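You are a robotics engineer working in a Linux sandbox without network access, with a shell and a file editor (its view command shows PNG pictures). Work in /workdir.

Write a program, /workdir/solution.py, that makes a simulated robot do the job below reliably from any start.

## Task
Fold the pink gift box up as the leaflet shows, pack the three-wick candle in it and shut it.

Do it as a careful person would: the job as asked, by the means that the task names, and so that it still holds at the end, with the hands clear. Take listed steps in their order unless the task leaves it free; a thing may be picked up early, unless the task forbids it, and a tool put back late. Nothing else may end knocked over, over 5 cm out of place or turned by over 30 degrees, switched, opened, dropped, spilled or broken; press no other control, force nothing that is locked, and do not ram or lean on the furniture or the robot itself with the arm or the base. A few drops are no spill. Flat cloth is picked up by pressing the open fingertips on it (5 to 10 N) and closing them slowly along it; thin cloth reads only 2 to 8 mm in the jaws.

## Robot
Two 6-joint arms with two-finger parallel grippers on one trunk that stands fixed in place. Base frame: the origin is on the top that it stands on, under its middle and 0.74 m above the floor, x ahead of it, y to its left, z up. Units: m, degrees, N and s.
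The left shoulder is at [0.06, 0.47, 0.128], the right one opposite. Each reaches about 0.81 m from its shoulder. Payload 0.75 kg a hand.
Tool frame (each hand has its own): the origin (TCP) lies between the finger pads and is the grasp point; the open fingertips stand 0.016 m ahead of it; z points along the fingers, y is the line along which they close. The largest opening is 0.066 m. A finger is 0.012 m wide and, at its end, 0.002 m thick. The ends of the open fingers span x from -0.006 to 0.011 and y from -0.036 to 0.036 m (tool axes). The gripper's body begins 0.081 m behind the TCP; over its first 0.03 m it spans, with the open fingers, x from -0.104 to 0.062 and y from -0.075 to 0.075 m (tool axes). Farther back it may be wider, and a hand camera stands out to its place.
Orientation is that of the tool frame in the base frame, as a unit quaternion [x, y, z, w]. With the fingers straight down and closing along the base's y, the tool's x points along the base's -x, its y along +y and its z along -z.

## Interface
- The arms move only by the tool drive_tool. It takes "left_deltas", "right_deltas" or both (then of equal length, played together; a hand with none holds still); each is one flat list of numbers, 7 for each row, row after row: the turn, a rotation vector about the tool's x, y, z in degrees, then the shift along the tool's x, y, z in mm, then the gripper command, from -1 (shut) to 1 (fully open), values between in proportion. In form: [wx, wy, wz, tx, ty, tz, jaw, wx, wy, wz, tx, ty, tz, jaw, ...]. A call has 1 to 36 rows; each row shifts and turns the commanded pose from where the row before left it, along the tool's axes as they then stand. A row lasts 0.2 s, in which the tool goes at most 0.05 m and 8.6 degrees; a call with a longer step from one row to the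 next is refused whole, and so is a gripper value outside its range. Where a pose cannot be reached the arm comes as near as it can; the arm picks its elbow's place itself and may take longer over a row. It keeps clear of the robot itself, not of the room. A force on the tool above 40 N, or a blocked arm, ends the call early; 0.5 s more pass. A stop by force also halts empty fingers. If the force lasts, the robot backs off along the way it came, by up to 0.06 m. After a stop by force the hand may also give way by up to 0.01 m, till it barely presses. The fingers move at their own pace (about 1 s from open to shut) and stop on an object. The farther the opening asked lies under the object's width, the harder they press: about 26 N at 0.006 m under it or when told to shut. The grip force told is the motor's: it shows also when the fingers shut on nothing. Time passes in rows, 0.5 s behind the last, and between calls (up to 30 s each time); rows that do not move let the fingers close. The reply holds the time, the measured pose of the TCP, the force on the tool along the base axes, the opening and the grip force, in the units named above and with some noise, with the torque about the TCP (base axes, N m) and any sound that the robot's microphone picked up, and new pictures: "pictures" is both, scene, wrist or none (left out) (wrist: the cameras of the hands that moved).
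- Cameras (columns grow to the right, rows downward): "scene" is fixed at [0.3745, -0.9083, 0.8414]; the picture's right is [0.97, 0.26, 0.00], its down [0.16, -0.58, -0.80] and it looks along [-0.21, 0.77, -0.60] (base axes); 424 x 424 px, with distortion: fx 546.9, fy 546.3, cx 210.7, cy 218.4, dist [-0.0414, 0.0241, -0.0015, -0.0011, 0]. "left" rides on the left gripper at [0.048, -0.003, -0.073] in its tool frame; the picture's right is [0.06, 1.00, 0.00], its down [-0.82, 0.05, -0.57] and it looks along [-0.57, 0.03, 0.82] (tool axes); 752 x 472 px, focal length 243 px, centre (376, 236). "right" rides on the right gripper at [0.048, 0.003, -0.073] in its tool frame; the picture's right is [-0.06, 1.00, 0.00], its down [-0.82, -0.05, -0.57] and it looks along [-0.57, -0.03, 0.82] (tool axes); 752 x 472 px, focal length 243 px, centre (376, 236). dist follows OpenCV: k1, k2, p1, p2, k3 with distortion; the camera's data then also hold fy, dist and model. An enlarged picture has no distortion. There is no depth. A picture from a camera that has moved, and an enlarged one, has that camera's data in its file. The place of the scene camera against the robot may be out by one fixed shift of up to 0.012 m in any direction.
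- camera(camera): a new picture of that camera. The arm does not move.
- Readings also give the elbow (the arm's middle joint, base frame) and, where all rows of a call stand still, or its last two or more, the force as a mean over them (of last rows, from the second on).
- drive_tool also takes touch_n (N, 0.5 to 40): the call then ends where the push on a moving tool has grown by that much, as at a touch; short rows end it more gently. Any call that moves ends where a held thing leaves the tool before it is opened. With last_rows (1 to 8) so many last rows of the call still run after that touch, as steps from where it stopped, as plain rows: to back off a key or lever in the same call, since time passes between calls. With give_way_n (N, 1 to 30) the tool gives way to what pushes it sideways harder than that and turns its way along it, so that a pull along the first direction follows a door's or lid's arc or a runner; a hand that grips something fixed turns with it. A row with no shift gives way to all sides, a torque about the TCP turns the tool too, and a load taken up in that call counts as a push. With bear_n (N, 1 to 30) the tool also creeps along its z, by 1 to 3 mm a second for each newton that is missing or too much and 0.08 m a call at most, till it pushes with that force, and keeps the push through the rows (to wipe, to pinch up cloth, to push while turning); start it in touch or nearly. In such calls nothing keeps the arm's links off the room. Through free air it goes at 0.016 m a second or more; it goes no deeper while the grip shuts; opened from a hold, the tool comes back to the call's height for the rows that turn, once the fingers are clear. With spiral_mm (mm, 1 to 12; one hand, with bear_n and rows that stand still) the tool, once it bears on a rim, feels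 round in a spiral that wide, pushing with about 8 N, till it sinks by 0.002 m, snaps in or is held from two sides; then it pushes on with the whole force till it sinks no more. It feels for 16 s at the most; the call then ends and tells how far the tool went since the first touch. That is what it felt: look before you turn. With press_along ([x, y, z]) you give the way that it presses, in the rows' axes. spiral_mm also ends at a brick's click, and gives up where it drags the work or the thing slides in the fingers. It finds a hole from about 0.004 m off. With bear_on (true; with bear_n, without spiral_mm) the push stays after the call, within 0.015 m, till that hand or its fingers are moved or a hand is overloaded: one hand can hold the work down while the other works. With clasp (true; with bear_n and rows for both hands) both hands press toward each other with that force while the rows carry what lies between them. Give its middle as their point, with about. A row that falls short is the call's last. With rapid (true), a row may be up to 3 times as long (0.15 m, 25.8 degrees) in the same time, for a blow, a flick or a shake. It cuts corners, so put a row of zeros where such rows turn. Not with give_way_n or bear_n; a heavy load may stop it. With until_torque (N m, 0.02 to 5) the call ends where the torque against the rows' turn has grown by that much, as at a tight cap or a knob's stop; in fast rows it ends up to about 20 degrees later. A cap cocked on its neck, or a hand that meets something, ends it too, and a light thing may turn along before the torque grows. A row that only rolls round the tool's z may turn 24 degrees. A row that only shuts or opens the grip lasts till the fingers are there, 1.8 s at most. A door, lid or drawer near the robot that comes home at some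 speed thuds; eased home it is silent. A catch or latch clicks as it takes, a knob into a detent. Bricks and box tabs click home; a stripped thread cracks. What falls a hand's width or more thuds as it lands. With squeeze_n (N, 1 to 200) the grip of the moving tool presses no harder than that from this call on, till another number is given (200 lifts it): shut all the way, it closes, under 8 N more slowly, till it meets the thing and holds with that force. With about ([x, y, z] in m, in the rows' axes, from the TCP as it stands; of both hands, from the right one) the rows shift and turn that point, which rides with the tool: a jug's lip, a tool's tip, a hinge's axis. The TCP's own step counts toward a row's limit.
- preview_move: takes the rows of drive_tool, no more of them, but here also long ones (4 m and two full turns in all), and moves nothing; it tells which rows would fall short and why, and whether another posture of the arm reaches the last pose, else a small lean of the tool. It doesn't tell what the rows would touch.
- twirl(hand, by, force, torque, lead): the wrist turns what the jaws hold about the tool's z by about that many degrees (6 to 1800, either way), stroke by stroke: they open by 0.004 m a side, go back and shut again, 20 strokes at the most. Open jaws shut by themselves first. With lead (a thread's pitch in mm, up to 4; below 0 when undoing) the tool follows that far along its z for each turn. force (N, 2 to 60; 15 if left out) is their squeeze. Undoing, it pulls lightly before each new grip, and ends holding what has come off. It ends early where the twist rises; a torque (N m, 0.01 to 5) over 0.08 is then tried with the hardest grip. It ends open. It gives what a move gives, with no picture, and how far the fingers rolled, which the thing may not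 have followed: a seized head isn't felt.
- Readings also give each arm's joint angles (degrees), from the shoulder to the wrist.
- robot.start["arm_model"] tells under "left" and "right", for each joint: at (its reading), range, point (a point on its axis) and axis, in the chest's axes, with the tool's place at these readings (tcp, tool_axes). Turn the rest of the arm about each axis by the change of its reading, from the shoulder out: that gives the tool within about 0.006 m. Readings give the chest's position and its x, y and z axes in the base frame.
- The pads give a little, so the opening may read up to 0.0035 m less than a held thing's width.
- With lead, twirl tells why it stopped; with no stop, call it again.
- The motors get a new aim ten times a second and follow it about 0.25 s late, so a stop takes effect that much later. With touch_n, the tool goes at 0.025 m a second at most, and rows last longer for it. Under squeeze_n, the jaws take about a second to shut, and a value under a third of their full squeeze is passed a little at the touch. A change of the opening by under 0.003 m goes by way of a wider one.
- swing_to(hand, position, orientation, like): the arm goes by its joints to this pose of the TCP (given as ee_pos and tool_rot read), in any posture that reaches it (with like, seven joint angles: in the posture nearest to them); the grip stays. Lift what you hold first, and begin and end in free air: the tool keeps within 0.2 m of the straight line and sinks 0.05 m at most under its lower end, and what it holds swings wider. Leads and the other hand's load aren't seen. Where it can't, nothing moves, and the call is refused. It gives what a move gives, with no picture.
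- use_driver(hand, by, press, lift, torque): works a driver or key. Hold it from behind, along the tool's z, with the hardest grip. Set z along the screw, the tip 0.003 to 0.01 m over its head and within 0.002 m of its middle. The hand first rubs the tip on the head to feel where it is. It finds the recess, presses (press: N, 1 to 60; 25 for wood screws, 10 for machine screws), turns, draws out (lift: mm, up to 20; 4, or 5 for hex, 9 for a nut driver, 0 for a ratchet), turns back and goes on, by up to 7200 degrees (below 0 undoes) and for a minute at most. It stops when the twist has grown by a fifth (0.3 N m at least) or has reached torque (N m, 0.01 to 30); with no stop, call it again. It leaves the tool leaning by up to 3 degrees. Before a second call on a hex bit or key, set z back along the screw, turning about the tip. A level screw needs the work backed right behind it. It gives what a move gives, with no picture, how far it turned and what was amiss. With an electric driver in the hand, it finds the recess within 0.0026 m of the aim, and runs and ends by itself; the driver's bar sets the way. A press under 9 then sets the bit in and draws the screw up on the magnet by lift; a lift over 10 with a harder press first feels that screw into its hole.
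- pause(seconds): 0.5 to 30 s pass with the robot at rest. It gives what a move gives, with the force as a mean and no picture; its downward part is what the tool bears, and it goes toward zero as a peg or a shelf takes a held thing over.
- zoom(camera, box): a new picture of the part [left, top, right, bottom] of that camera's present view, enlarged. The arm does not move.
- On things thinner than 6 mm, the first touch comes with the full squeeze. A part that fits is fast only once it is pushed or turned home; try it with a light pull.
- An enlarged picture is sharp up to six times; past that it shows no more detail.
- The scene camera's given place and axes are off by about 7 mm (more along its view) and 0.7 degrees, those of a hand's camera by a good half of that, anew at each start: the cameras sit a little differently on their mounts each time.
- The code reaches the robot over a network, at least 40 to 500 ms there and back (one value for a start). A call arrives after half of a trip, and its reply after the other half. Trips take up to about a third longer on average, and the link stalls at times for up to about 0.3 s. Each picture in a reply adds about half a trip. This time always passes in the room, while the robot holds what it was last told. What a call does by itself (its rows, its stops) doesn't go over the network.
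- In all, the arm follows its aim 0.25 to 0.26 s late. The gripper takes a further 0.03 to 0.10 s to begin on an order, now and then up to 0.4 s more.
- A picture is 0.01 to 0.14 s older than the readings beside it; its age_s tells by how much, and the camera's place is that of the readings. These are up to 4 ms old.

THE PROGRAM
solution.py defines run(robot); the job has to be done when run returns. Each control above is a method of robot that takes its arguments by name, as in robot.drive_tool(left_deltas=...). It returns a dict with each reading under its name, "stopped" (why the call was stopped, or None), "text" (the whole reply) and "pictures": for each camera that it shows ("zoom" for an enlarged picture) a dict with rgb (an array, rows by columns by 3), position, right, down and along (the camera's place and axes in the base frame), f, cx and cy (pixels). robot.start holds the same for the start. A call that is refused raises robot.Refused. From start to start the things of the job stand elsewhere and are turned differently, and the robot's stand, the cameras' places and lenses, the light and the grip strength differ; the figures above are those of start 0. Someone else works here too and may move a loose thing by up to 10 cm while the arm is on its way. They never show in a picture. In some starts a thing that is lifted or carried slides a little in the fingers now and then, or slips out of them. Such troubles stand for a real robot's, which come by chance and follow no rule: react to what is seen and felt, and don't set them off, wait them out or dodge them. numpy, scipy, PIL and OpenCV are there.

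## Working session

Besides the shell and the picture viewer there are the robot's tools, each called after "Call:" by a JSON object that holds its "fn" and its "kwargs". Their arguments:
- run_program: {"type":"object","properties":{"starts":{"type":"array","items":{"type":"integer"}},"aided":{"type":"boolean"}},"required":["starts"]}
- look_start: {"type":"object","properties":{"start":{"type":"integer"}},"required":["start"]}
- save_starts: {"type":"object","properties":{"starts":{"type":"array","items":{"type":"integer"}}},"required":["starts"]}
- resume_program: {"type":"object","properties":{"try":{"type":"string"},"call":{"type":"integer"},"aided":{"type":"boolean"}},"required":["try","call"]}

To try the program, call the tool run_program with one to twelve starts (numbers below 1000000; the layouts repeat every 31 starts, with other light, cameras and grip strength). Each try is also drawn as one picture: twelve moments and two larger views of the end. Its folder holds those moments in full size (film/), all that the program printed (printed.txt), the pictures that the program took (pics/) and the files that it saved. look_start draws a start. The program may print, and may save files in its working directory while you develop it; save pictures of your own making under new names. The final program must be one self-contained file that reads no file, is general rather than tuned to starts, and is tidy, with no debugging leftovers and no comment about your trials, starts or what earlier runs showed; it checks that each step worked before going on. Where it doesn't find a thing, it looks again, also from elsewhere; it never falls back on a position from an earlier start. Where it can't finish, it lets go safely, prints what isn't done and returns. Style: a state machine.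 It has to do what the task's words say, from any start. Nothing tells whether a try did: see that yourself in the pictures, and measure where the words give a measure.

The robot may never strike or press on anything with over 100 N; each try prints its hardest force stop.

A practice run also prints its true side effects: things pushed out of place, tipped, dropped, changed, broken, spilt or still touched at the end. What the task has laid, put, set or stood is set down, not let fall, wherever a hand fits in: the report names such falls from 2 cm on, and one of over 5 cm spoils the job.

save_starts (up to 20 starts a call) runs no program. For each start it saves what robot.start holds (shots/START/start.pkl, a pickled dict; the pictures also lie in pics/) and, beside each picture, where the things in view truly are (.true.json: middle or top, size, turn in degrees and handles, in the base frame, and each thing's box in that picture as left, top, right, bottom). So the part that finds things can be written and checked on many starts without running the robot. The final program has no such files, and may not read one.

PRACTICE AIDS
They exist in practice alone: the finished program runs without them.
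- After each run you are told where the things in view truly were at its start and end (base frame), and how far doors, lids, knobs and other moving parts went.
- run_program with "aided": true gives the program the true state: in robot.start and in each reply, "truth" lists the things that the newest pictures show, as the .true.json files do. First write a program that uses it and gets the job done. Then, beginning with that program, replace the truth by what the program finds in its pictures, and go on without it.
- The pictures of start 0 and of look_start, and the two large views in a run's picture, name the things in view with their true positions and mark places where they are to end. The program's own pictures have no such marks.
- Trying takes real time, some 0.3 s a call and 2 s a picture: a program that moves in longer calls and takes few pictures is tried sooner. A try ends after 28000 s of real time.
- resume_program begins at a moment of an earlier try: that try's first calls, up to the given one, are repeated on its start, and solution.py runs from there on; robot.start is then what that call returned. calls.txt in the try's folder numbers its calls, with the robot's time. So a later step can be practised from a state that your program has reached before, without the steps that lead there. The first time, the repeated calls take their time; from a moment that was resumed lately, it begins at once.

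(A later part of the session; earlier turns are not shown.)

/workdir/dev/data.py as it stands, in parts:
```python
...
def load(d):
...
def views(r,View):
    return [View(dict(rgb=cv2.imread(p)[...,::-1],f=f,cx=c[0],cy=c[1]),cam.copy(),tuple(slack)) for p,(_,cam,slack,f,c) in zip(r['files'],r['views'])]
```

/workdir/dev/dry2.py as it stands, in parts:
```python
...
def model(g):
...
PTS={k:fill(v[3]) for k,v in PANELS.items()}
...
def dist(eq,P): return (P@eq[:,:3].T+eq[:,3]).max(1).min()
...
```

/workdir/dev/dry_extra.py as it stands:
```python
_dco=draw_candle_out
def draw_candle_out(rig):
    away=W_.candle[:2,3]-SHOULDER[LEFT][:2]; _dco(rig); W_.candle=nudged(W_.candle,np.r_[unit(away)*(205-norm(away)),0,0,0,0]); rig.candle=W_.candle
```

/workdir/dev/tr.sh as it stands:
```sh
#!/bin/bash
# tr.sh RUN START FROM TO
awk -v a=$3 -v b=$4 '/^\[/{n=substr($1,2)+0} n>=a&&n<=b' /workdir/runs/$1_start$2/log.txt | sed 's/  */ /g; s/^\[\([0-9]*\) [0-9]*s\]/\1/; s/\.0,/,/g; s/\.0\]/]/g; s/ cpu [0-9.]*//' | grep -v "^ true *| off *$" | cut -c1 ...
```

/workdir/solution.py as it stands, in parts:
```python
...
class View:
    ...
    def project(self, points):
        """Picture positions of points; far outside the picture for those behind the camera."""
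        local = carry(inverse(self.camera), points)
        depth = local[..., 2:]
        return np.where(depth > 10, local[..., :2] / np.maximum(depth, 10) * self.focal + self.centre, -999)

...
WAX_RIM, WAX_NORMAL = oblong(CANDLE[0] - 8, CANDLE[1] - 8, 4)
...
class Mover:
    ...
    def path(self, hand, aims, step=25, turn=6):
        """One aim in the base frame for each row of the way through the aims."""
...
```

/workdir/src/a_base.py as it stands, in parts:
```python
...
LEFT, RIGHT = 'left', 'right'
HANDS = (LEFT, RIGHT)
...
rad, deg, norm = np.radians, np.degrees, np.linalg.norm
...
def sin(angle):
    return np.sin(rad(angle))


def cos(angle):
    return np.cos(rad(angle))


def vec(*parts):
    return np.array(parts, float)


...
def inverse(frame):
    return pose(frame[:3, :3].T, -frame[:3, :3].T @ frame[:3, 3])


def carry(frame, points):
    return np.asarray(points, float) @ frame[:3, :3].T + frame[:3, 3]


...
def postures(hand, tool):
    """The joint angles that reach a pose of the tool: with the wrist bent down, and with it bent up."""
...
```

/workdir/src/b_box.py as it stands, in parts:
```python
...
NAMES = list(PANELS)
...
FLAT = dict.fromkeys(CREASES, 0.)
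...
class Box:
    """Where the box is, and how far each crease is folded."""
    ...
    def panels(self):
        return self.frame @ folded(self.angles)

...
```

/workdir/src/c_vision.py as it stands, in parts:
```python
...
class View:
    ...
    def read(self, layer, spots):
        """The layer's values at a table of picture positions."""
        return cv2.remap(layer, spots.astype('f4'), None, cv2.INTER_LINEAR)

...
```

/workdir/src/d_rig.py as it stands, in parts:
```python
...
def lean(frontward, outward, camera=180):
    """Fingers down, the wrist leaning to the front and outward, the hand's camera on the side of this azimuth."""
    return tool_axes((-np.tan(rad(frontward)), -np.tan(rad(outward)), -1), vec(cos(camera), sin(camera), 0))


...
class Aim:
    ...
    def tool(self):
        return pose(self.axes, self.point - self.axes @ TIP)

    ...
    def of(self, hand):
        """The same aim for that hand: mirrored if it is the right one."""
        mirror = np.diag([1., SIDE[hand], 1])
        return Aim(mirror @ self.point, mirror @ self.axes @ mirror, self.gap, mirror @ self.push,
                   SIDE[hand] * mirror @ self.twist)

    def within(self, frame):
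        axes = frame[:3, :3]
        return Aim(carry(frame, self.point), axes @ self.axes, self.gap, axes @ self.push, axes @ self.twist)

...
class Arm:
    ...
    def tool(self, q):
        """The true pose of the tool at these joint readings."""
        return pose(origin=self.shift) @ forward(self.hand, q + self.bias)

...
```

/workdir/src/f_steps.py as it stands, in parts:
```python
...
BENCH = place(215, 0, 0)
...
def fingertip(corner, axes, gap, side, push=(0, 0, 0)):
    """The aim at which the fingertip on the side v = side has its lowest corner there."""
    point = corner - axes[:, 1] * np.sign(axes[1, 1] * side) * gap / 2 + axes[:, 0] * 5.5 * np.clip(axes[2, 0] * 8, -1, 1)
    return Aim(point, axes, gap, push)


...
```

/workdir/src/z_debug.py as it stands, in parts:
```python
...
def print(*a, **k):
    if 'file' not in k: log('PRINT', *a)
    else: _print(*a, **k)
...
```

```bash
cd /workdir; dev/tr.sh 067 29 208 250 200; echo; dev/tr.sh 065 0 202 276 200
```

```text
208 track 3 prior [214.9, 2.3, 0.2] got [218.2, 8.2, -2] true [225, 9, -3] 
 true Rbear=77 bac=70 | off 
208 == raise_side right
210 . right_back_wall:1164 | r g0 e[-1,1,1] F[0,-11,0]
211 . right_back_wall:1165 fro=93 bac=93 Rwin=32 lid=11 box[228, 8, -1] | l g2 e[5,3,2] F[3,0,12] | r g0 e[4,-1,1] F[-9,-9,0]
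212 . right_back_wall:1166 fro=91 bac=89 Rwin=13 lid=2 | l g2 e[4,3,2] F[7,-8,16] | r g0 e[1,-1,4] F[4,11,-2]
213 . right_back_wall:1167 | r g0 e[-1,-1,0] F[-8,-5,-1]
215 . right_back_wall:1168 | l g2 e[4,3,2] F[5,-4,14] | r g66 e[0,1,0] F[-4,-2,-4]
216 track 3 prior [218.2, 8.2, -2] got [220.6, 6.6, -0.4] true [227, 8, -1] 
 true bac=89 Rwin=13 | off tuc=-3
218 . raise_side:1205 | r g51 e[1,-1,-1] F[0,1,4]
219 . raise_side:1206 fro=77 bac=86 box[218, 6, -1] | l g2 e[-2,2,-6] F[-1,2,-8]
220 . raise_side:1207 | r g50 e[1,-1,2] F[-6,-8,4]
221 . raise_side:1209 fro=89 Rout=25 Rtop=8 Rinn=6 box[221, 7, -1] | l g2 e[-1,3,2] F[0,-5,14] | r g50 e[2,-1,1] F[0,1,-9]
222 . raise_side:1210 Rfear=90 Rout=90 Rtop=50 Rinn=13 Rbear=90 bac=81 | l g2 e[-1,2,2] F[2,-2,18] | r g41 e[1,-1,-1] F[-6,-13,1]
223 . raise_side:1212 Rfear=86 Rout=47 Rtop=23 Rinn=2 Rbear=78 | l g2 e[-1,2,2] F[0,-3,16] | r g41 e[3,0,1] F[8,9,-1]
224 . raise_side:1214 | r g41 e[1,-1,3] F[0,2,-8]
226 . raise_side:1215 | l g2 e[-1,2,1] F[0,-3,14] | r g66 e[-1,2,-6] F[1,3,-7]
227 track 3 prior [220.6, 6.6, -0.4] got [213.9, 5.7, -0.5] true [221, 7, -1] 
 true fro=89 Rout=47 Rtop=23 bac=81 | off tuc=-3
227 == roll_side right
229 . right_back_wall:1164 | r g0 e[0,-1,2] F[-1,-10,1]
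230 . right_back_wall:1165 Rfear=88 fro=93 Rout=44 Rbear=88 bac=93 Rwin=37 lid=7 | l g2 e[-1,2,1] F[1,-2,10] | r g0 e[2,-1,1] F[-9,-9,1]
231 . right_back_wall:1166 fro=90 Rbear=84 bac=89 Rwin=16 lid=2 | l g2 e[-1,3,1] F[-4,5,11] | r g0 e[-1,0,2] F[5,11,-1]
232 . right_back_wall:1167 Rfear=86 | r g0 e[1,0,1] F[-8,-4,-1]
234 . right_back_wall:1168 | l g2 e[-1,3,1] F[-4,3,11] | r g43 e[-1,2,-2] F[-3,-2,-6]
235 track 3 prior [213.9, 5.7, -0.5] got [215.1, 5.6, -0.2] true [222, 7, -1] 
 true Rout=44 Rbear=84 bac=88 Rwin=16 | off Rbear=-7 tuc=-3
237 . roll_side:1239 | r g50 e[-1,0,1] F[2,-1,5]
238 . roll_side:1241 Rfear=89 Rout=88 Rtop=48 Rinn=80 Rbear=91 bac=72 Rwin=29 | l g2 e[0,3,1] F[-1,-4,15] | r g45 e[4,3,-1] F[-3,-5,4]
239 . roll_side:1243 Rtop=45 Rinn=91 Rbear=89 | r g38 e[3,-2,2] F[-5,-11,5]
240 . roll_side:1243 Rtop=39 Rinn=105 | r g31 e[3,-3,7] F[7,11,16]
241 . roll_side:1243 Rtop=36 Rinn=112 | r g27 e[3,-6,10] F[7,14,11]
242 . roll_side:1245 Rinn=109 | r g28 e[3,-11,13] F[8,23,11]
243 . roll_side:1245 | r g28 e[3,-11,15] F[2,11,20]
244 . roll_side:1245 Rtop=38 | r g27 e[3,-11,16] F[-1,9,24]
245 . roll_side:1247 Rfear=86 Rout=51 Rtop=30 Rinn=63 Rbear=77 | r g40 e[3,1,-2] F[7,11,0]
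247 . roll_side:1248 | l g2 e[0,2,1] F[0,-2,14] | r g66 e[0,1,-5] F[2,4,-6]
248 track 3 prior [215.1, 5.6, -0.2] got [215.4, 5.8, 0] true [222, 7, -1] 
 true Rout=51 Rtop=30 Rinn=63 Rbear=77 bac=74 Rwin=29 | off Rwin=-12 tuc=-4
248 == roll_side right
250 . right_back_wall:1164 | r g0 e[3,-3,2] F[-2,-10,0]

202 track 3 prior [214.2, 5.3, -0.6] got [216.4, 6.6, -1.4] true [219, 9, -2] 
 true Rbear=83 bac=72 | off 
202 == right_back_wall right
204 . right_back_wall:1165 | r g0 e[0,0,2] F[-2,-11,1]
205 . right_back_wall:1166 fro=93 bac=93 Rwin=31 lid=10 | l g2 e[2,2,1] F[3,2,7] | r g0 e[2,1,1] F[-7,-8,0]
206 . right_back_wall:1167 fro=90 bac=89 Rwin=13 lid=2 | l g2 e[2,3,1] F[-1,4,5] | r g0 e[1,1,0] F[6,10,-1]
207 . right_back_wall:1168 | r g0 e[0,0,1] F[-8,-4,-2]
209 . right_back_wall:1169 | l g2 e[2,3,1] F[-1,2,7] | r g66 e[0,2,-3] F[-1,-3,-6]
210 track 3 prior [216.4, 6.6, -1.4] got [216.4, 5.9, -0.1] true [219, 8, -1] 
 true bac=89 Rwin=13 | off tuc=-4
210 == raise_side right
212 . raise_side:1204 | r g50 e[1,1,-2] F[2,0,5]
213 . raise_side:1205 fro=72 bac=84 box[218, 2, 0] | l g2 e[1,-2,4] F[0,2,-8]
214 . raise_side:1206 | r g50 e[2,0,0] F[-6,-6,3]
215 . raise_side:1208 fro=90 Rout=24 Rtop=7 Rinn=6 box[216, 6, 0] | l g2 e[-1,2,2] F[0,-2,7] | r g50 e[1,-1,-2] F[0,-1,-10]
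216 . raise_side:1209 Rfear=90 Rout=90 Rtop=51 Rinn=13 Rbear=90 box[214, 7, -2] | l g2 e[-2,2,1] F[-3,6,6] | r g41 e[0,1,-2] F[-6,-13,0]
217 . raise_side:1211 Rfear=86 Rout=47 Rtop=24 Rinn=2 Rbear=83 | l g2 e[-2,2,1] F[-3,5,5] | r g40 e[1,0,-1] F[9,7,-1]
218 . raise_side:1213 | r g40 e[1,0,1] F[-1,2,-6]
220 . raise_side:1214 | l g2 e[-2,2,1] F[-3,4,6] | r g66 e[-1,2,-7] F[1,0,-6]
221 track 3 prior [216.4, 5.9, -0.1] got [212.5, 4.8, -0.5] true [215, 7, -1] 
 true Rout=47 Rtop=24 bac=82 | off tuc=-4
221 == roll_side right
223 . roll_side:1223 | r g50 e[0,0,0] F[2,-1,6]
224 . roll_side:1224 Rfear=90 Rout=90 Rtop=85 Rinn=41 Rbear=90 | l g2 e[-2,2,1] F[-2,-4,8] | r g45 e[3,3,-3] F[-4,-8,2]
225 . roll_side:1227 Rout=88 Rtop=91 Rinn=48 | r g37 e[1,0,-2] F[-6,-11,2]
226 . roll_side:1227 Rtop=94 Rinn=64 | r g29 e[0,2,-3] F[3,4,5]
227 . roll_side:1227 Rtop=93 Rinn=69 | r g22 e[1,-2,-1] F[6,16,3]
228 . roll_side:1227 Rtop=70 Rinn=107 | r g11 e[0,-3,1] F[4,11,3]
229 . roll_side:1227 Rinn=109 | r g9 e[2,-1,0] F[1,9,-1]
230 . roll_side:1229 Rtop=73 Rinn=106 | r g40 e[1,1,-4] F[6,9,-1]
232 . roll_side:1230 | l g2 e[-2,1,1] F[-1,-3,7] | r g66 e[-1,0,-4] F[3,6,-2]
233 track 3 prior [212.5, 4.8, -0.5] got [212.7, 4.7, -0.1] true [216, 6, 0] 
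 true Rfear=90 Rout=90 Rtop=74 Rinn=105 Rbear=90 bac=85 | off Rbear=-7 tuc=-4
233 == raise_side left
234 . let_go:1093 | l g30 e[-1,-2,7] F[8,-10,-1]
237 . hold:1106 | r g66 e[0,3,-5] F[-2,-4,-4]
237 track 1 prior [212.7, 4.7, -0.1] got [213.4, 5.1, -0.1] true [216, 6, 0] 
238 . hold:1107 | r g44 e[0,0,-1] F[-5,-9,2]
239 . hold:1108 | r g2 e[0,-2,-1] F[-3,-7,0]
240 . hold:1115 box[218, 2, -1] | r g2 e[1,-1,-1] F[5,12,-2]
241 . hold:1116 | r g2 e[1,0,0] F[3,8,13]
242 . hold:1117 | l g66 e[-2,2,-6] F[1,-3,-8] | r g2 e[1,0,0] F[2,8,13]
243 track 3 prior [215, 0, 0] got [215.4, -0.5, -0.6] true [218, 0, -1] 
 true | off tuc=-4
245 . raise_side:1204 | l g50 e[1,0,0] F[2,-2,6]
246 . raise_side:1205 fro=83 box[219, -2, -1] | r g2 e[2,2,-6] F[0,-1,-8]
247 . raise_side:1206 | l g50 e[1,1,1] F[-6,8,4]
248 . raise_side:1208 fro=89 Lout=22 Ltop=8 Linn=6 | l g50 e[0,1,0] F[0,0,-10] | r g2 e[2,3,0] F[2,5,15]
249 . raise_side:1209 Lfear=90 Lout=90 Ltop=44 Linn=13 Lbear=90 | l g40 e[0,0,2] F[-7,12,1] | r g2 e[2,3,0] F[0,0,17]
250 . raise_side:1211 Lfear=86 Lout=46 bac=83 Ltop=19 Linn=1 Lbear=80 | l g40 e[-1,0,0] F[10,-8,-1] | r g2 e[2,3,0] F[-3,-5,13]
251 . raise_side:1213 | l g40 e[-1,1,-1] F[0,-2,-8]
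253 . raise_side:1214 | l g66 e[-1,2,-7] F[1,-2,-7] | r g2 e[2,3,0] F[-2,-3,13]
254 track 3 prior [215.4, -0.5, -0.6] got [215.8, -4.1, 0.2] true [219, -3, 0] 
 true Lout=46 bac=83 Ltop=19 | off tuc=-4
254 == roll_side left
256 . roll_side:1223 | l g51 e[1,0,1] F[3,0,6]
257 . roll_side:1224 Lfear=90 Lout=90 Ltop=88 Linn=36 Lbear=90 | l g44 e[3,3,0] F[-7,12,2] | r g2 e[2,3,0] F[2,9,14]
258 . roll_side:1227 Ltop=91 Linn=50 | l g37 e[1,0,-2] F[-5,12,1]
259 . roll_side:1227 Ltop=93 Linn=65 | l g28 e[0,1,-2] F[-1,0,5]
260 . roll_side:1227 Ltop=91 Linn=72 | l g22 e[0,-2,-1] F[7,-19,1]
261 STOP go stopped in row 2 (left hand): the held thing left the tool; the commanded pose is now the measured one
261 . roll_side:1227 Ltop=75 Linn=104 | l g13 e[0,-2,1] F[-1,2,0]
262 . roll_side:1227 Ltop=78 | l g9 e[0,-2,1] F[2,-8,0]
263 . roll_side:1229 Linn=101 | l g40 e[0,-1,5] F[8,-12,1]
265 . roll_side:1230 | l g66 e[0,0,-4] F[5,-6,-1] | r g2 e[1,2,0] F[1,2,1]
266 track 3 prior [215.8, -4.1, 0.2] got [215.7, -3.8, 0.3] true [218, -3, 0] 
 true Lfear=90 Lout=90 Ltop=78 Linn=101 Lbear=90 | off Lbear=-9 tuc=-4
266 == seat_side left
268 . seat_side:1239 | l g66 e[0,2,-2] F[-5,8,-5]
268 track 1 prior [215.7, -3.8, 0.3] got [217.3, -5.7, 0.7] true [218, -3, 0] 
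 true | off Lbear=-10 tuc=-4
269 . seat_side:1240 | l g0 e[0,0,-2] F[2,-2,5]
270 heard: click, click
270 . seat_side:1243 Ltop=83 Linn=96 | l g0 e[1,1,-1] F[4,-6,17]
271 . seat_side:1243 Ltop=90 Linn=91 | l g0 e[1,1,-2] F[4,-10,21]
272 . seat_side:1244 | l g0 e[0,1,-5] F[-1,0,-8]
273 . seat_side:1244 | l g0 e[1,0,-2] F[8,-12,-1]
275 . seat_side:1247 | l g66 e[0,0,-3] F[4,-5,-4] | r g2 e[1,3,0] F[0,1,1]
276 track 3 prior [215.7, -3.8, 0.3] got [215.6, -3.9, 0.4] true [218, -3, 0] 
 true Ltop=89 Linn=90 | off Lbear=-10 tuc=-4
276 == seat_side right
```

```bash
cd /workdir; cat dev/dry2.py; cat > dev/t.py <<'E'
import sys; sys.argv=['x']; __name__='x'
exec(open('/workdir/dev/dry2.py').read())
def clear(aim,angles,parts,hand=LEFT):
    B=Box(np.eye(4),{**FLAT,**angles}).panels(); T=aim.tool(); best=(99,'')
    for k,p in enumerate(NAMES):
        if p in parts:
            Q=carry(inverse(T)@B[k],PTS[p])
            for n,(V,eq,S,_) in model(aim.gap).items(): best=min(best,(round(dist(eq,Q)-1.5),n+'/'+p))
    return best
def side2(outer, top, inner, reach, force=0, gap=50, side=-1, along=0):
    angle = outer + top + inner
    corner = vec(np.interp(angle, (0, 120, 200, 260), (22, 14, 12, 2)),
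                 88.3 + 53 * cos(outer) + 6.8 * cos(outer + top) + reach * cos(angle) + 2 * sin(angle),
                 1.5 + 53 * sin(outer) + 6.8 * sin(outer + top) + reach * sin(angle) - 2 * cos(angle))
    axes = lean(np.interp(angle, (30, 80, 160, 230), (12, 26, 22, 17)),
                np.interp(angle, (40, 80, 120, 180, 235), (45, 40, 22, 12, 0)))
    return fingertip(corner, axes, gap, side)
A={'back':90,'lid':2,'left wing':18,'front':90}
for f in (on_side,side2):
  for st in ((32,20,0,66),(42,22,0,34),(60,35,3,32),(73,42,4,32),(86,50,6,33),(90,70,10,35),(90,90,12,37,2,48),(90,90,30,39,2,44),(90,90,48,40,0,37),(90,90,64,40,0,28),(90,90,90,40,0,12)):
    a=f(*st); print(st[:3],a.point.round(),clear(a,A,('lid','left wing','tuck')),clear(a,A,('front',)),[deg(min(postures(h,a.of(h).within(BENCH).tool()),key=lambda q:abs(q[3]))).round().tolist() for h in HANDS[:1]])
  for st in ((45, 4, 4, 32, 1), (65, 5, 5, 33, 1), (86, 8, 7, 34, 1), (90, 25, 9, 35, 2), (90, 55, 9, 36, 2)):
    a=f(*st,gap=40,side=1); print(st[:3],a.point.round(),clear(a,A,('lid','left wing','tuck')))
E
python3 dev/t.py
```

```text
"""dry run of solution.py with ideal vision: python3 dry2.py START [call numbers to draw] [v]"""
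import sys,os,itertools,pickle,json
exec(open('/workdir/solution.py').read().split('# ==DEBUG==')[0])
from scipy.spatial import ConvexHull
LO=rad([-175,-104,2,-175,-105,-175]); HI=rad([175,70,178,175,126,175])
def bx(x,y,z): return np.array(list(itertools.product(x,y,z)),float)
def pieces(g):
    P={'rail':bx((-17,20),(-75,75),(-73,-100)),'cam':bx((20,62),(-12,12),(-71,-92)),'motor':bx((-38,28),(-30,30),(-100,-132)),
       'd405':np.array([(x,y,z) for y in(-25,25) for x,z in((-102,-95),(-113,-118),(-72,-138),(-38,-132),(-38,-114),(-58,-114))],float),'wrist':bx((-40,20),(-32,32),(-132,-220))}
    for s in(1,-1): P['f+' if s>0 else 'f-']=np.vstack([bx(x,(s*(g/2+a),s*(g/2+b)),(z,)) for x,a,b,z in(((-1,10),0,1.5,16),((-19,20),5,24,-36),((-25,28),7,26,-52),((-18,20),7,26,-73))])
    return P
_c={}
def model(g):
    g=round(g)
    if g not in _c:
        o={}
        for k,V in pieces(g).items():
            H=ConvexHull(V); E={tuple(sorted((t[i],t[i-1]))) for t in H.simplices for i in range(3)}
            S=np.vstack([np.linspace(V[a],V[b],int(norm(V[a]-V[b])/10)+2) for a,b in E]); o[k]=(V,H.equations,S,H.simplices)
        _c[g]=o
    return _c[g]
def fill(line):
    c=np.array(line,'f4'); lo=c.min(0); hi=c.max(0); G=[p for p in itertools.product(np.arange(lo[0],hi[0],6),np.arange(lo[1],hi[1],6)) if cv2.pointPolygonTest(c,(float(p[0]),float(p[1])),False)>0]
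    E=np.vstack([np.linspace(a,b,int(norm(a-b)/4)+2) for a,b in zip(c,np.roll(c,1,0))]); Q=np.vstack([E]+([G] if G else [])); return np.c_[Q,np.full(len(Q),1.5)]
PTS={k:fill(v[3]) for k,v in PANELS.items()}
CPT=np.array([(u,v,z) for u in np.linspace(-26,26,6) for v in np.linspace(-62,62,13) for z in(0,-17)])
def dist(eq,P): return (P@eq[:,:3].T+eq[:,3]).max(1).min()
def draw(st,box,views=((0,20),(90,10),(0,90)),c=(0,0,70),sc=.8,n=480):
    tris=[]; F=box.frame
    for k,T in zip(NAMES,folded(box.angles)): tris.append((carry(T,np.c_[PANELS[k][3],np.full(len(PANELS[k][3]),1.5)]),(230,150,170)))
    tris.append((carry(inverse(F)@W_.candle,bx((-26,26),(-62,62),(0,))[[0,1,3,2]]),(250,250,200)))
    tris.append((carry(inverse(F),[(50*cos(a),50*sin(a),25) for a in range(0,360,30)]),(90,90,90)))
    for h,(T,g) in st.items():
        for k,(V,eq,S,sx) in model(g).items():
            W=carry(inverse(F)@T,V); tris+=[(W[t],(90,140,220) if h==LEFT else (110,200,110)) for t in sx]
    out=[]
    for az,el in views:
        d=np.array([cos(az)*cos(el),sin(az)*cos(el),sin(el)]); r=np.array([-sin(az),cos(az),0]); up=np.cross(d,r); im=np.full((n,n,3),255,'u1'); zb=np.full((n,n),-1e9); YY,XX=np.mgrid[:n,:n]
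        for W,col in tris:
            Q=np.c_[(W-c)@r*sc+n/2,n/2-(W-c)@up*sc,W@d]; m=np.zeros((n,n),'u1'); cv2.fillPoly(m,[Q[:,:2].round().astype('i4')],1); m=m>0
            if not m.any(): continue
            a=np.linalg.lstsq(np.c_[Q[:,:2],np.ones(len(Q))],Q[:,2],rcond=None)[0]; z=np.clip(a[0]*XX[m]+a[1]*YY[m]+a[2],Q[:,2].min(),Q[:,2].max()); N=np.linalg.svd(W-W.mean(0))[2][2]
            ok=z>zb[m]; ys,xs=YY[m][ok],XX[m][ok]; zb[ys,xs]=z[ok]; im[ys,xs]=np.array(col)*(.5+.5*abs(N@unit(d+up*.7+r*.4)))
        out.append(im)
    return np.hstack(out)
class World: pass
W_=World()
class Fake:
    class Refused(Exception): pass
    def __init__(s,k):
        s.start=pickle.load(open(f'/workdir/shots/{k}/start.pkl','rb')); s.n=0; s.ims=[]; s.t=0
        for t in json.load(open(f'/workdir/shots/{k}/pics/000_scene.true.json'))['things']:
            if t['name']=='pink gift box': W_.box=place(*np.array(t['centre'][:2])*1000,t['yaw']-90)
            if 'candle' in t['name']: W_.candle=pose(origin=(0,0,34))@place(*np.array(t['centre'][:2])*1000,t['yaw']-90)
        W_.held=None
def where():
    f=sys._getframe(2); o=[]
    while f and f.f_code.co_name!='run':
        if 'rig' in f.f_locals and f.f_code.co_name[0]!='<': o.append(f'{f.f_code.co_name}:{f.f_lineno}')
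        f=f.f_back
    return '>'.join(o[::-1])
def report(bad,kind):
    if bad: print(f'#{fake.n} {kind} {where()}',' '.join(f'{k}={v:.0f}' for k,v in sorted(bad.items(),key=lambda x:x[1])[:4]))
def thebox(g): return Box(W_.box,g.box.angles if g.box else FLAT)
def against(g,h,T,gap,note,lim,P=None):
    B=thebox(g).panels()
    for k,p in enumerate(NAMES):
        Q=carry(inverse(T)@B[k],PTS[p])
        for k,(V,eq,S,_) in model(gap).items(): note(f'{h[0]}:{k}/{p}',dist(eq,Q)-1.5,lim)
def room(h,T,gap,note,lim,fingers):
    for k,(V,eq,S,_) in model(gap).items():
        W=carry(T,S); note(f'{h[0]}:{k}/mast',(np.hypot(W[:,0],W[:,1])-np.where(W[:,2]<90,55,30)).min(),20)
        for hh in HANDS: note(f'{h[0]}:{k}/base',np.maximum(norm(W[:,:2]-SHOULDER[hh][:2],axis=1)-np.where(W[:,2]<12,100,np.where(W[:,2]<85,66,55)),W[:,2]-200).min(),10)
        if 'zone' in sys.argv and len(G0[0].blanks)>1 and 'candle' not in where(): ZONE.append(W[W[:,2]<46])
        if fingers or k[0]!='f': note(f'{h[0]}:{k}/table',W[:,2].min(),lim)
        if W_.held!=h and not any(n in where() for n in('take_candle','park_candle','pack_candle')): note(f'{h[0]}:{k}/candle',dist(eq,carry(inverse(T)@W_.candle,CPT)),8)
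def between(T,G,note,lim):
    D=inverse(T[LEFT])@T[RIGHT]
    if norm(D[:3,3])<380:
        for a,(_,eq,_,_) in model(G[LEFT]).items():
            for b,(_,_,S,_) in model(G[RIGHT]).items(): note(f'L{a}/R{b}',dist(eq,carry(D,S)),lim)
def noter():
    bad={}
    def note(k,v,lim):
        if v<lim: bad[k]=min(v,bad.get(k,1e9))
    return bad,note
def limits(h,q,note):
    for j in range(6): note(f'{h[0]}:lim{j+1}',deg(min(q[j]-LO[j],HI[j]-q[j])),8)
    note(h[0]+':elbow',-deg(q[2]),-150); note(h[0]+':straight',deg(q[2]),40); note(h[0]+':sing',abs(deg(q[4])),12)
def sync(g,h):
    a=g.arms[h]; a.q=a.goal; a.reading=a.command; gap=a.aim.gap
    a.opening=59 if gap==40 and 'flip_ear' in where() else max(gap,2)
    if gap<1 and 'shut_lid' in where(): a.opening=5
    tool=a.tool(a.q)
    if gap<1 and 'take_candle' in where() and W_.held is None: W_.held=h; W_.rel=inverse(tool)@W_.candle
    if W_.held==h:
        W_.candle=tool@W_.rel
        if gap<1: a.opening=50
        else: W_.held=None
def show(g):
    if str(fake.n) in sys.argv[2:]: fake.ims.append(draw({h:(a.tool(a.q),a.aim.gap) for h,a in g.arms.items()},thebox(g)))
def call(g,control,**k):
    if control=='drive_tool': fake.t+=.2*max(len(k.get(h+'_deltas',[]))/7 for h in HANDS)+.9
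    else: fake.t+=2.5
    g.heard='click'
    return {'text':'','stopped':None,'pictures':{}}
Mover.call=call
_swing=Mover.swing
def swing(g,h,aim,**k):
    a=g.arms[h].q; _swing(g,h,aim,**k); b=g.arms[h].goal; fake.n+=1; bad,note=noter(); o=OTHER[h]; gap=g.arms[h].aim.gap; limits(h,b,note)
    bad.pop(h[0]+':sing',0)
    for t in np.linspace(0,1,14):
        T=forward(h,a+(b-a)*t); against(g,h,T,gap,note,14); room(h,T,gap,note,20,True); between({h:T,o:forward(o,g.arms[o].q)},{h:gap,o:g.arms[o].aim.gap},note,20)
    sync(g,h); report(bad,'SWING'); show(g)
    if 'q' in sys.argv: print('   swing',fake.n,where(),h,deg(b).round())
Mover.swing=swing
_play=Mover.play
def play(g,ways,free=False,**kw):
    n=max(len(w) for w in ways.values()); bad,note=noter(); qa={h:a.goal for h,a in g.arms.items()}; fake.n+=1; riding=sys._getframe(1).f_code.co_name=='ride' and W_.held is None
    if riding: W_.box=g.frame
    for i in range(n):
        A={h:ways[h][min(i,len(ways[h])-1)] if h in ways else g.arms[h].aim for h in HANDS}; T={h:A[h].tool() for h in HANDS}
        for h in ways:
            q=nearest_posture(h,T[h],qa[h]); note(h[0]+':jump',-deg(abs(q-qa[h]).max()),-16); qa[h]=q; limits(h,q,note)
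            room(h,T[h],A[h].gap,note,12,False)
            if W_.held==h:
                C=T[h]@W_.rel; B=thebox(g).panels(); eq=ConvexHull(bx((-26,26),(-62,62),(0,-34))).equations
                for k,p in enumerate(NAMES[1:],1):
                    if B[k][2,2]<.99: note(f'candle/{p}',dist(eq,carry(inverse(C)@B[k],PTS[p]))-1.5,8)
        between(T,{h:A[h].gap for h in HANDS},note,15)
        if (free or W_.held) and i<n-1:
            for h in ways: against(g,h,T[h],A[h].gap,note,2 if free else 12)
        if i==n-1:
            B=thebox(g).panels()
            for h in ways:
                for k,p in enumerate(NAMES):
                    Q=carry(inverse(T[h])@B[k],PTS[p])
                    for k,(V,eq,S,_) in model(A[h].gap).items():
                        if k[0]!='f': note(f'{h[0]}:{k}/{p}',dist(eq,Q)-1.5,8)
    r=_play(g,ways,**kw)
    for h in ways: sync(g,h)
    report(bad,'move'); show(g)
    if 'q' in sys.argv: print('   play',fake.n,where(),*[(h,deg(qa[h]).round()) for h in ways])
    return r
Mover.play=play
Rig.hand_views=lambda g,hands:[]
Rig.hand_pictures=lambda g,hands:{h:None for h in hands}
Rig.scene_view=lambda g,*a,**k:None
def survey(g,tour):
    x,y=g.box.frame[:2,3]; g.frame=place(np.clip(x,200,240),np.clip(y,-60,60),0)
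    for aim in tour: g.go_both({h:aim for h in HANDS},step=35,free=True)
    g.rest(*HANDS); g.blanks.append(W_.box); g.believe(Box(W_.box,g.box.angles))
Rig.survey=survey
search_box=lambda box,*a:Box(W_.box,box.angles)
def track(box,views,unsure,*a,**k): fake.t+=3; return Box(W_.box,box.angles)
search_candle=align_candle=lambda *a,**k:W_.candle
if os.path.exists('/workdir/dev/dry_extra.py'): exec(open('/workdir/dev/dry_extra.py').read())
_next=next_step
ZONE=[];G0=[0]
def next_step(g,*a):
    G0[0]=g
    if len(g.blanks)>1: P=thebox(g).face_points(); ZONE.append(P[P[:,2]<46])
    s=_next(g,*a)
    if s and 's' in sys.argv: print('--',s[0].__name__,*s[1:],'t',round(fake.t))
    if s and 'early' in sys.argv and s[0] is flip_ear: return None
    return s
if __name__=='__main__':
    fake=Fake(int(sys.argv[1])); run(fake); print('calls',fake.n,'time',round(fake.t))
    if fake.ims: cv2.imwrite('/workdir/pics/m1.png',np.vstack(fake.ims)[...,::-1])
    if 'zone' in sys.argv:
        P=np.vstack(ZONE)
        for x in range(-100,400,20):
            Q=P[(P[:,0]>=x)&(P[:,0]<x+20)]
            if len(Q): print(x,Q[:,1].min().round(),Q[:,1].max().round())
(32, 20, 0) [ 11. 198.  69.] (73, 'f-/left wing') (80, 'f-/front') [[-31.0, -6.0, 141.0, -61.0, 49.0, 16.0]]
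(42, 22, 0) [  9. 167.  57.] (53, 'f-/left wing') (64, 'f-/front') [[-38.0, -1.0, 136.0, -63.0, 46.0, 13.0]]
(60, 35, 3) [  5. 134.  74.] (38, 'f-/left wing') (58, 'f-/front') [[-45.0, 4.0, 122.0, -45.0, 53.0, -13.0]]
(73, 42, 4) [  3. 111.  79.] (35, 'f+/left wing') (54, 'f-/front') [[-51.0, 8.0, 112.0, -32.0, 58.0, -31.0]]
(86, 50, 6) [ 3. 87. 74.] (25, 'cam/lid') (48, 'f+/front') [[-56.0, 12.0, 106.0, -27.0, 59.0, -40.0]]
(90, 70, 10) [ 3. 72. 60.] (11, 'cam/left wing') (38, 'f+/front') [[-59.0, 16.0, 101.0, -22.0, 60.0, -47.0]]
(90, 90, 12) [ 3. 69. 46.] (8, 'cam/left wing') (31, 'f+/front') [[-60.0, 20.0, 97.0, -19.0, 63.0, -50.0]]
(90, 90, 30) [ 3. 69. 36.] (9, 'cam/left wing') (26, 'f+/front') [[-61.0, 23.0, 95.0, -16.0, 66.0, -53.0]]
(90, 90, 48) [ 3. 72. 27.] (11, 'cam/left wing') (22, 'f+/front') [[-61.0, 25.0, 93.0, -14.0, 68.0, -55.0]]
(90, 90, 64) [ 3. 76. 21.] (10, 'cam/left wing') (18, 'f-/front') [[-61.0, 26.0, 93.0, -13.0, 69.0, -56.0]]
(90, 90, 90) [ 3. 85. 16.] (8, 'cam/left wing') (15, 'f-/front') [[-61.0, 25.0, 95.0, -13.0, 67.0, -55.0]]
(45, 4, 4) [ 10. 137.  83.] (39, 'f-/left wing')
(65, 5, 5) [  8. 109. 101.] (37, 'f-/left wing')
(86, 8, 7) [  5.  71. 106.] (31, 'cam/tuck')
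(90, 25, 9) [  3.  49. 100.] (16, 'cam/tuck')
(90, 55, 9) [ 3. 32. 83.] (14, 'cam/tuck')
(32, 20, 0) [ 13. 199.  69.] (74, 'f-/left wing') (81, 'f-/front') [[-30.0, -3.0, 138.0, -59.0, 54.0, 16.0]]
(42, 22, 0) [ 12. 167.  57.] (57, 'f-/left wing') (64, 'f-/front') [[-35.0, 3.0, 133.0, -60.0, 52.0, 13.0]]
(60, 35, 3) [ 10. 134.  75.] (44, 'f-/left wing') (55, 'f-/front') [[-43.0, 7.0, 119.0, -45.0, 59.0, -11.0]]
(73, 42, 4) [  9. 111.  80.] (43, 'f+/left wing') (50, 'f-/front') [[-49.0, 11.0, 108.0, -35.0, 64.0, -27.0]]
(86, 50, 6) [ 8. 87. 75.] (29, 'cam/tuck') (44, 'f+/front') [[-52.0, 16.0, 102.0, -31.0, 66.0, -35.0]]
(90, 70, 10) [ 8. 73. 61.] (23, 'cam/left wing') (31, 'f+/front') [[-55.0, 20.0, 97.0, -27.0, 67.0, -41.0]]
(90, 90, 12) [ 7. 69. 47.] (16, 'cam/left wing') (25, 'f+/front') [[-57.0, 23.0, 94.0, -23.0, 68.0, -46.0]]
(90, 90, 30) [ 5. 69. 36.] (16, 'cam/left wing') (22, 'f+/front') [[-59.0, 25.0, 92.0, -20.0, 69.0, -50.0]]
(90, 90, 48) [ 2. 72. 27.] (13, 'cam/left wing') (20, 'f-/front') [[-60.0, 26.0, 91.0, -17.0, 71.0, -53.0]]
(90, 90, 64) [-1. 76. 21.] (11, 'cam/left wing') (18, 'f-/front') [[-61.0, 27.0, 92.0, -16.0, 71.0, -54.0]]
(90, 90, 90) [-3. 85. 16.] (8, 'cam/left wing') (17, 'f-/front') [[-60.0, 26.0, 95.0, -16.0, 69.0, -53.0]]
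(45, 4, 4) [ 13. 137.  83.] (43, 'f-/left wing')
(65, 5, 5) [ 12. 109. 102.] (44, 'f+/left wing')
(86, 8, 7) [ 10.  71. 107.] (37, 'cam/tuck')
(90, 25, 9) [  9.  50. 100.] (28, 'cam/tuck')
(90, 55, 9) [ 8. 33. 84.] (27, 'cam/tuck')
```

```bash
cd /workdir; dev/tr.sh 067 6 17 88 150 | grep -v "^ true"; echo; dev/tr.sh 067 13 35 50 150| grep -v "^ true"; echo;  dev/tr.sh 067 9 56 80 150| grep -v "^ true"
```

```text
17 calib 11 [1 1 1 1 0 1 1 1 1 1 1] [202.1, 42.1, -31.7] true [197, 41, -32] l [-1.6 0.7 -0.6 4.3 -1.7 2.3] [-0. -1.9 -1.7] r [ 1. 0.3 -0.7 -2.1 -1.3 
17 == find_candle
20 . find_candle:1287 | l g66 e[0,2,-5] F[1,-1,-7]
21 . find_candle:1289 | l g66 e[0,2,-4] F[2,-2,-5]
22 candle got [84, 297.6, -83.2] 35 true ([78, 297, -83], 0.017, 0)
22 == drag_blank
25 . drag_blank:943 | r g66 e[1,1,-2] F[-2,-5,-5]
25 track 1 prior [202.1, 42.1, -31.7] got [201.7, 42.3, -31.8] true [197, 41, -32] 
26 . drag_blank:944 | l g0 e[-1,0,-1] F[1,-1,6] | r g0 e[0,1,-1] F[1,1,5]
27 . drag_blank:946 | l g0 e[0,2,0] F[2,-2,20] | r g0 e[2,3,0] F[2,-2,20]
28 . drag_blank:947 box[171, -7, 1] | l g0 e[16,5,0] F[12,5,24] | r g0 e[-4,6,0] F[-11,-9,16]
29 . drag_blank:948 box[164, -11, 7] | l g0 e[12,6,0] F[7,8,18] | r g0 e[-2,11,0] F[-7,-14,19]
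30 . drag_blank:950 | l g0 e[2,1,-3] F[-2,0,-8] | r g0 e[1,2,-4] F[7,9,-4]
31 . drag_blank:951 | l g0 e[3,0,-1] F[1,-1,-8] | r g0 e[3,1,-3] F[0,0,-6]
34 . drag_blank:952 | l g45 e[1,0,-4] F[8,-4,-1] | r g49 e[0,1,-3] F[6,4,0]
35 track 3 prior [172, -10, 8] got [170, -8.8, 7.2] true [164, -11, 7] 
35 == draw_candle_out
37 . draw_candle_out:1329 | l g66 e[-1,1,0] F[-1,0,6]
38 . sight_candle:1316 | l g66 e[-1,1,-1] F[-1,-1,5]
38 candle got [84.3, 297.9, -83.3] 34 true ([78, 297, -83], 0.017, 0)
39 . draw_candle_out:1331 | l g0 e[0,0,0] F[0,0,6]
40 . draw_candle_out:1332 | l g0 e[-3,0,-1] F[-3,7,10]
41 . draw_candle_out:1333 | l g0 e[2,0,1] F[-1,-2,-9]
42 . draw_candle_out:1333 | l g0 e[0,0,1] F[0,-2,-8]
44 . find_candle:1287 | l g66 e[-1,1,-3] F[2,-3,-3]
45 . find_candle:1289 | l g66 e[-1,1,-3] F[2,-4,-3]
46 candle got [84.8, 291.5, -83.3] 35 true ([79, 291, -83], 0.017, 0)
46 == draw_candle_out
48 . draw_candle_out:1329 | l g66 e[0,1,0] F[-1,0,6]
49 . sight_candle:1316 | l g66 e[0,1,0] F[-1,1,6]
49 candle got [84.9, 291.8, -83.3] 34 true ([79, 291, -83], 0.017, 0)
50 . draw_candle_out:1331 | l g0 e[0,1,-1] F[1,-1,7]
51 . draw_candle_out:1332 | l g0 e[-5,0,-1] F[-4,10,11]
52 . draw_candle_out:1333 | l g0 e[1,1,2] F[2,-1,-8]
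53 . draw_candle_out:1333 | l g0 e[0,1,1] F[0,-2,-7]
55 . find_candle:1287 | l g66 e[-1,1,-4] F[2,-1,-4]
56 . find_candle:1289 | l g66 e[-1,1,-3] F[2,-3,-4]
57 candle got [85, 286.3, -83.2] 34 true ([80, 286, -83], 0.017, 0)
57 == draw_candle_out
59 . draw_candle_out:1329 | l g66 e[0,0,0] F[0,0,5]
60 . sight_candle:1316 | l g66 e[-1,1,-1] F[1,0,6]
60 candle got [85.5, 286.7, -83.3] 34 true ([80, 286, -83], 0.017, 0)
61 . draw_candle_out:1331 | l g0 e[0,1,1] F[1,-1,6]
62 . draw_candle_out:1332 | l g0 e[-4,1,-1] F[-2,8,15]
63 . draw_candle_out:1333 | l g0 e[1,1,1] F[-1,-1,-8]
64 . draw_candle_out:1333 | l g0 e[0,2,0] F[-1,-2,-8]
66 . find_candle:1287 | l g66 e[0,1,-2] F[1,0,-5]
67 . find_candle:1289 | l g66 e[0,1,-2] F[1,1,-6]
68 candle got [86.5, 278.4, -83.2] 35 true ([81, 278, -83], 0.017, 0)
68 == park_candle
70 . take_candle:1345 | l g66 e[-1,0,0] F[0,0,6]
71 . sight_candle:1316 | l g66 e[0,0,0] F[0,-1,5]
71 candle got [87.1, 278.9, -83.3] 34 true ([81, 278, -83], 0.017, 0)
72 . take_candle:1345 | l g66 e[0,-1,0] F[-1,0,6]
73 . sight_candle:1316 | l g66 e[0,-1,0] F[-2,0,6]
73 candle got [87.4, 278.7, -83.1] 34 true ([81, 278, -83], 0.017, 0)
74 . take_candle:1352 | l g66 e[0,-1,1] F[0,0,7]
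75 . take_candle:1354 | l g52 e[0,-1,0] F[-1,0,11]
76 . take_candle:1355 | l g52 e[0,0,1] F[0,-2,-12]
77 . carry_candle:1373 | l g52 e[-1,-1,0] F[1,10,-1]
78 . carry_candle:1373 | l g52 e[1,-1,-1] F[2,10,-2]
79 . set_candle_down:1388 | l g52 e[0,1,-1] F[0,0,4]
80 . set_candle_down:1389 | l g52 e[0,1,2] F[4,0,18]
81 . set_candle_down:1390 | l g66 e[-1,0,0] F[1,-2,-7]
83 . find_candle:1287 | l g66 e[-1,2,-2] F[-1,0,-5]
84 . find_candle:1289 | l g66 e[-1,2,-2] F[-1,0,-5]
85 candle got [30, 249.3, -60.5] 35 true ([24, 249, 119], 0.017, 0)
87 . park_candle:1434 | l g66 e[-1,1,-2] F[2,-1,-3] | r g66 e[-1,1,2] F[0,1,0]
88 track 3 prior [170, -8.8, 7.2] got [169.9, -8.7, 7.2] true [164, -11, 7] 
88 == survey_again

35 track 3 prior [172, -10, 8] got [172.5, -16.2, 5.9] true [172, -18, 6] 
35 == park_candle
37 . take_candle:1345 | l g66 e[0,1,-1] F[1,0,6]
38 . sight_candle:1316 | l g66 e[0,1,-1] F[0,1,4]
38 candle got [76.6, 267.3, 56.9] 34 true ([79, 267, 57], 0.017, 0)
39 . take_candle:1345 | l g66 e[-1,-1,0] F[1,0,6]
40 . sight_candle:1316 | l g66 e[-1,-1,0] F[0,0,6]
40 candle got False False true ([79, 267, 57], 0.017, 0)
41 . take_candle:1360 | l g66 e[1,1,4] F[-1,-2,-6]
43 . find_candle:1287 | l g66 e[-1,1,-1] F[0,1,-6]
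44 . find_candle:1289 | l g66 e[-1,0,-1] F[1,-2,-1]
45 candle got [78.5, 267, 56.9] 34 true ([79, 267, 57], 0.017, 0)
45 == park_candle
47 . take_candle:1345 | l g66 e[0,0,1] F[1,0,5]
48 . sight_candle:1316 | l g66 e[0,0,-1] F[1,-1,4]
48 candle got [76.7, 267.4, 56.9] 34 true ([79, 267, 57], 0.017, 0)
49 . take_candle:1345 | l g66 e[0,-1,1] F[2,0,6]
50 . sight_candle:1316 | l g66 e[1,0,-1] F[1,-1,5]
50 candle got [76.5, 267.4, 56.9] 34 true ([79, 267, 57], 0.017, 0)

56 . find_candle:1289 | l g66 e[-1,2,-1] F[-1,1,-4]
57 candle got [154.8, 304.2, -71.8] 35 true ([158, 305, -72], 0.017, 0)
57 == park_candle
59 . take_candle:1345 | l g66 e[2,0,0] F[1,0,6]
60 . sight_candle:1316 | l g66 e[2,0,-1] F[0,1,4]
60 candle got [154.1, 304.8, -71.8] 33 true ([158, 305, -72], 0.017, 0)
61 . take_candle:1345 | l g66 e[0,0,0] F[1,-1,6]
62 . sight_candle:1316 | l g66 e[0,0,0] F[0,0,7]
62 candle got False False true ([158, 305, -72], 0.017, 0)
63 . take_candle:1360 | l g66 e[-1,0,1] F[1,0,-8]
65 . find_candle:1287 | l g66 e[-2,2,-3] F[-1,0,-4]
66 . find_candle:1289 | l g66 e[-2,2,-3] F[-1,1,-4]
67 candle got [154.8, 304.2, -71.8] 35 true ([158, 305, -72], 0.017, 0)
67 == park_candle
69 . take_candle:1345 | l g66 e[0,1,-1] F[1,0,6]
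70 . sight_candle:1316 | l g66 e[0,1,-1] F[-1,-1,6]
70 candle got [154.1, 304.7, -71.7] 33 true ([158, 305, -72], 0.017, 0)
71 . take_candle:1345 | l g66 e[0,1,1] F[0,0,6]
72 . sight_candle:1316 | l g66 e[0,1,-1] F[-2,1,3]
72 candle got False False true ([158, 305, -72], 0.017, 0)
73 . take_candle:1360 | l g66 e[0,0,3] F[0,-2,-7]
75 . find_candle:1287 | l g66 e[0,1,-1] F[-6,5,-6]
76 . find_candle:1289 | l g66 e[0,1,-1] F[-3,2,-6]
77 candle got [154.6, 304, -71.7] 35 true ([158, 305, -72], 0.017, 0)
77 == park_candle
79 . take_candle:1345 | l g66 e[1,-1,1] F[-1,-1,6]
80 . sight_candle:1316 | l g66 e[1,-1,-1] F[-1,1,4]
80 candle got [154, 304.8, -71.7] 33 true ([158, 305, -72], 0.017, 0)
```

```bash
cd /workdir; cat > dev/t2.py <<'E'
import sys; sys.path.insert(0,'/workdir/dev'); import data
exec(open('/workdir/solution.py').read().split('# ==DEBUG==')[0])
ims=[]
for d in ('067_start13','067_start9'):
  for r in data.load('/workdir/runs/'+d):
    if r['kind']=='candle' and r['found'] is None and len(ims)<2:
        v=data.views(r,View)[0]; im=v.rgb.clip(0,255).astype('u1').copy()
        for p in v.project(carry(r['frame'],WAX_RIM)): cv2.circle(im,tuple(p.round().astype(int).tolist()),1,(0,255,0))
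        ims.append(np.vstack([im,np.dstack([v.wax*255]*3).astype('u1')]))
cv2.imwrite('/workdir/pics/m1.png',cv2.resize(np.hstack(ims),None,fx=.75,fy=.75)[...,::-1])
E
python3 dev/t2.py
```

```text
(no output)
```

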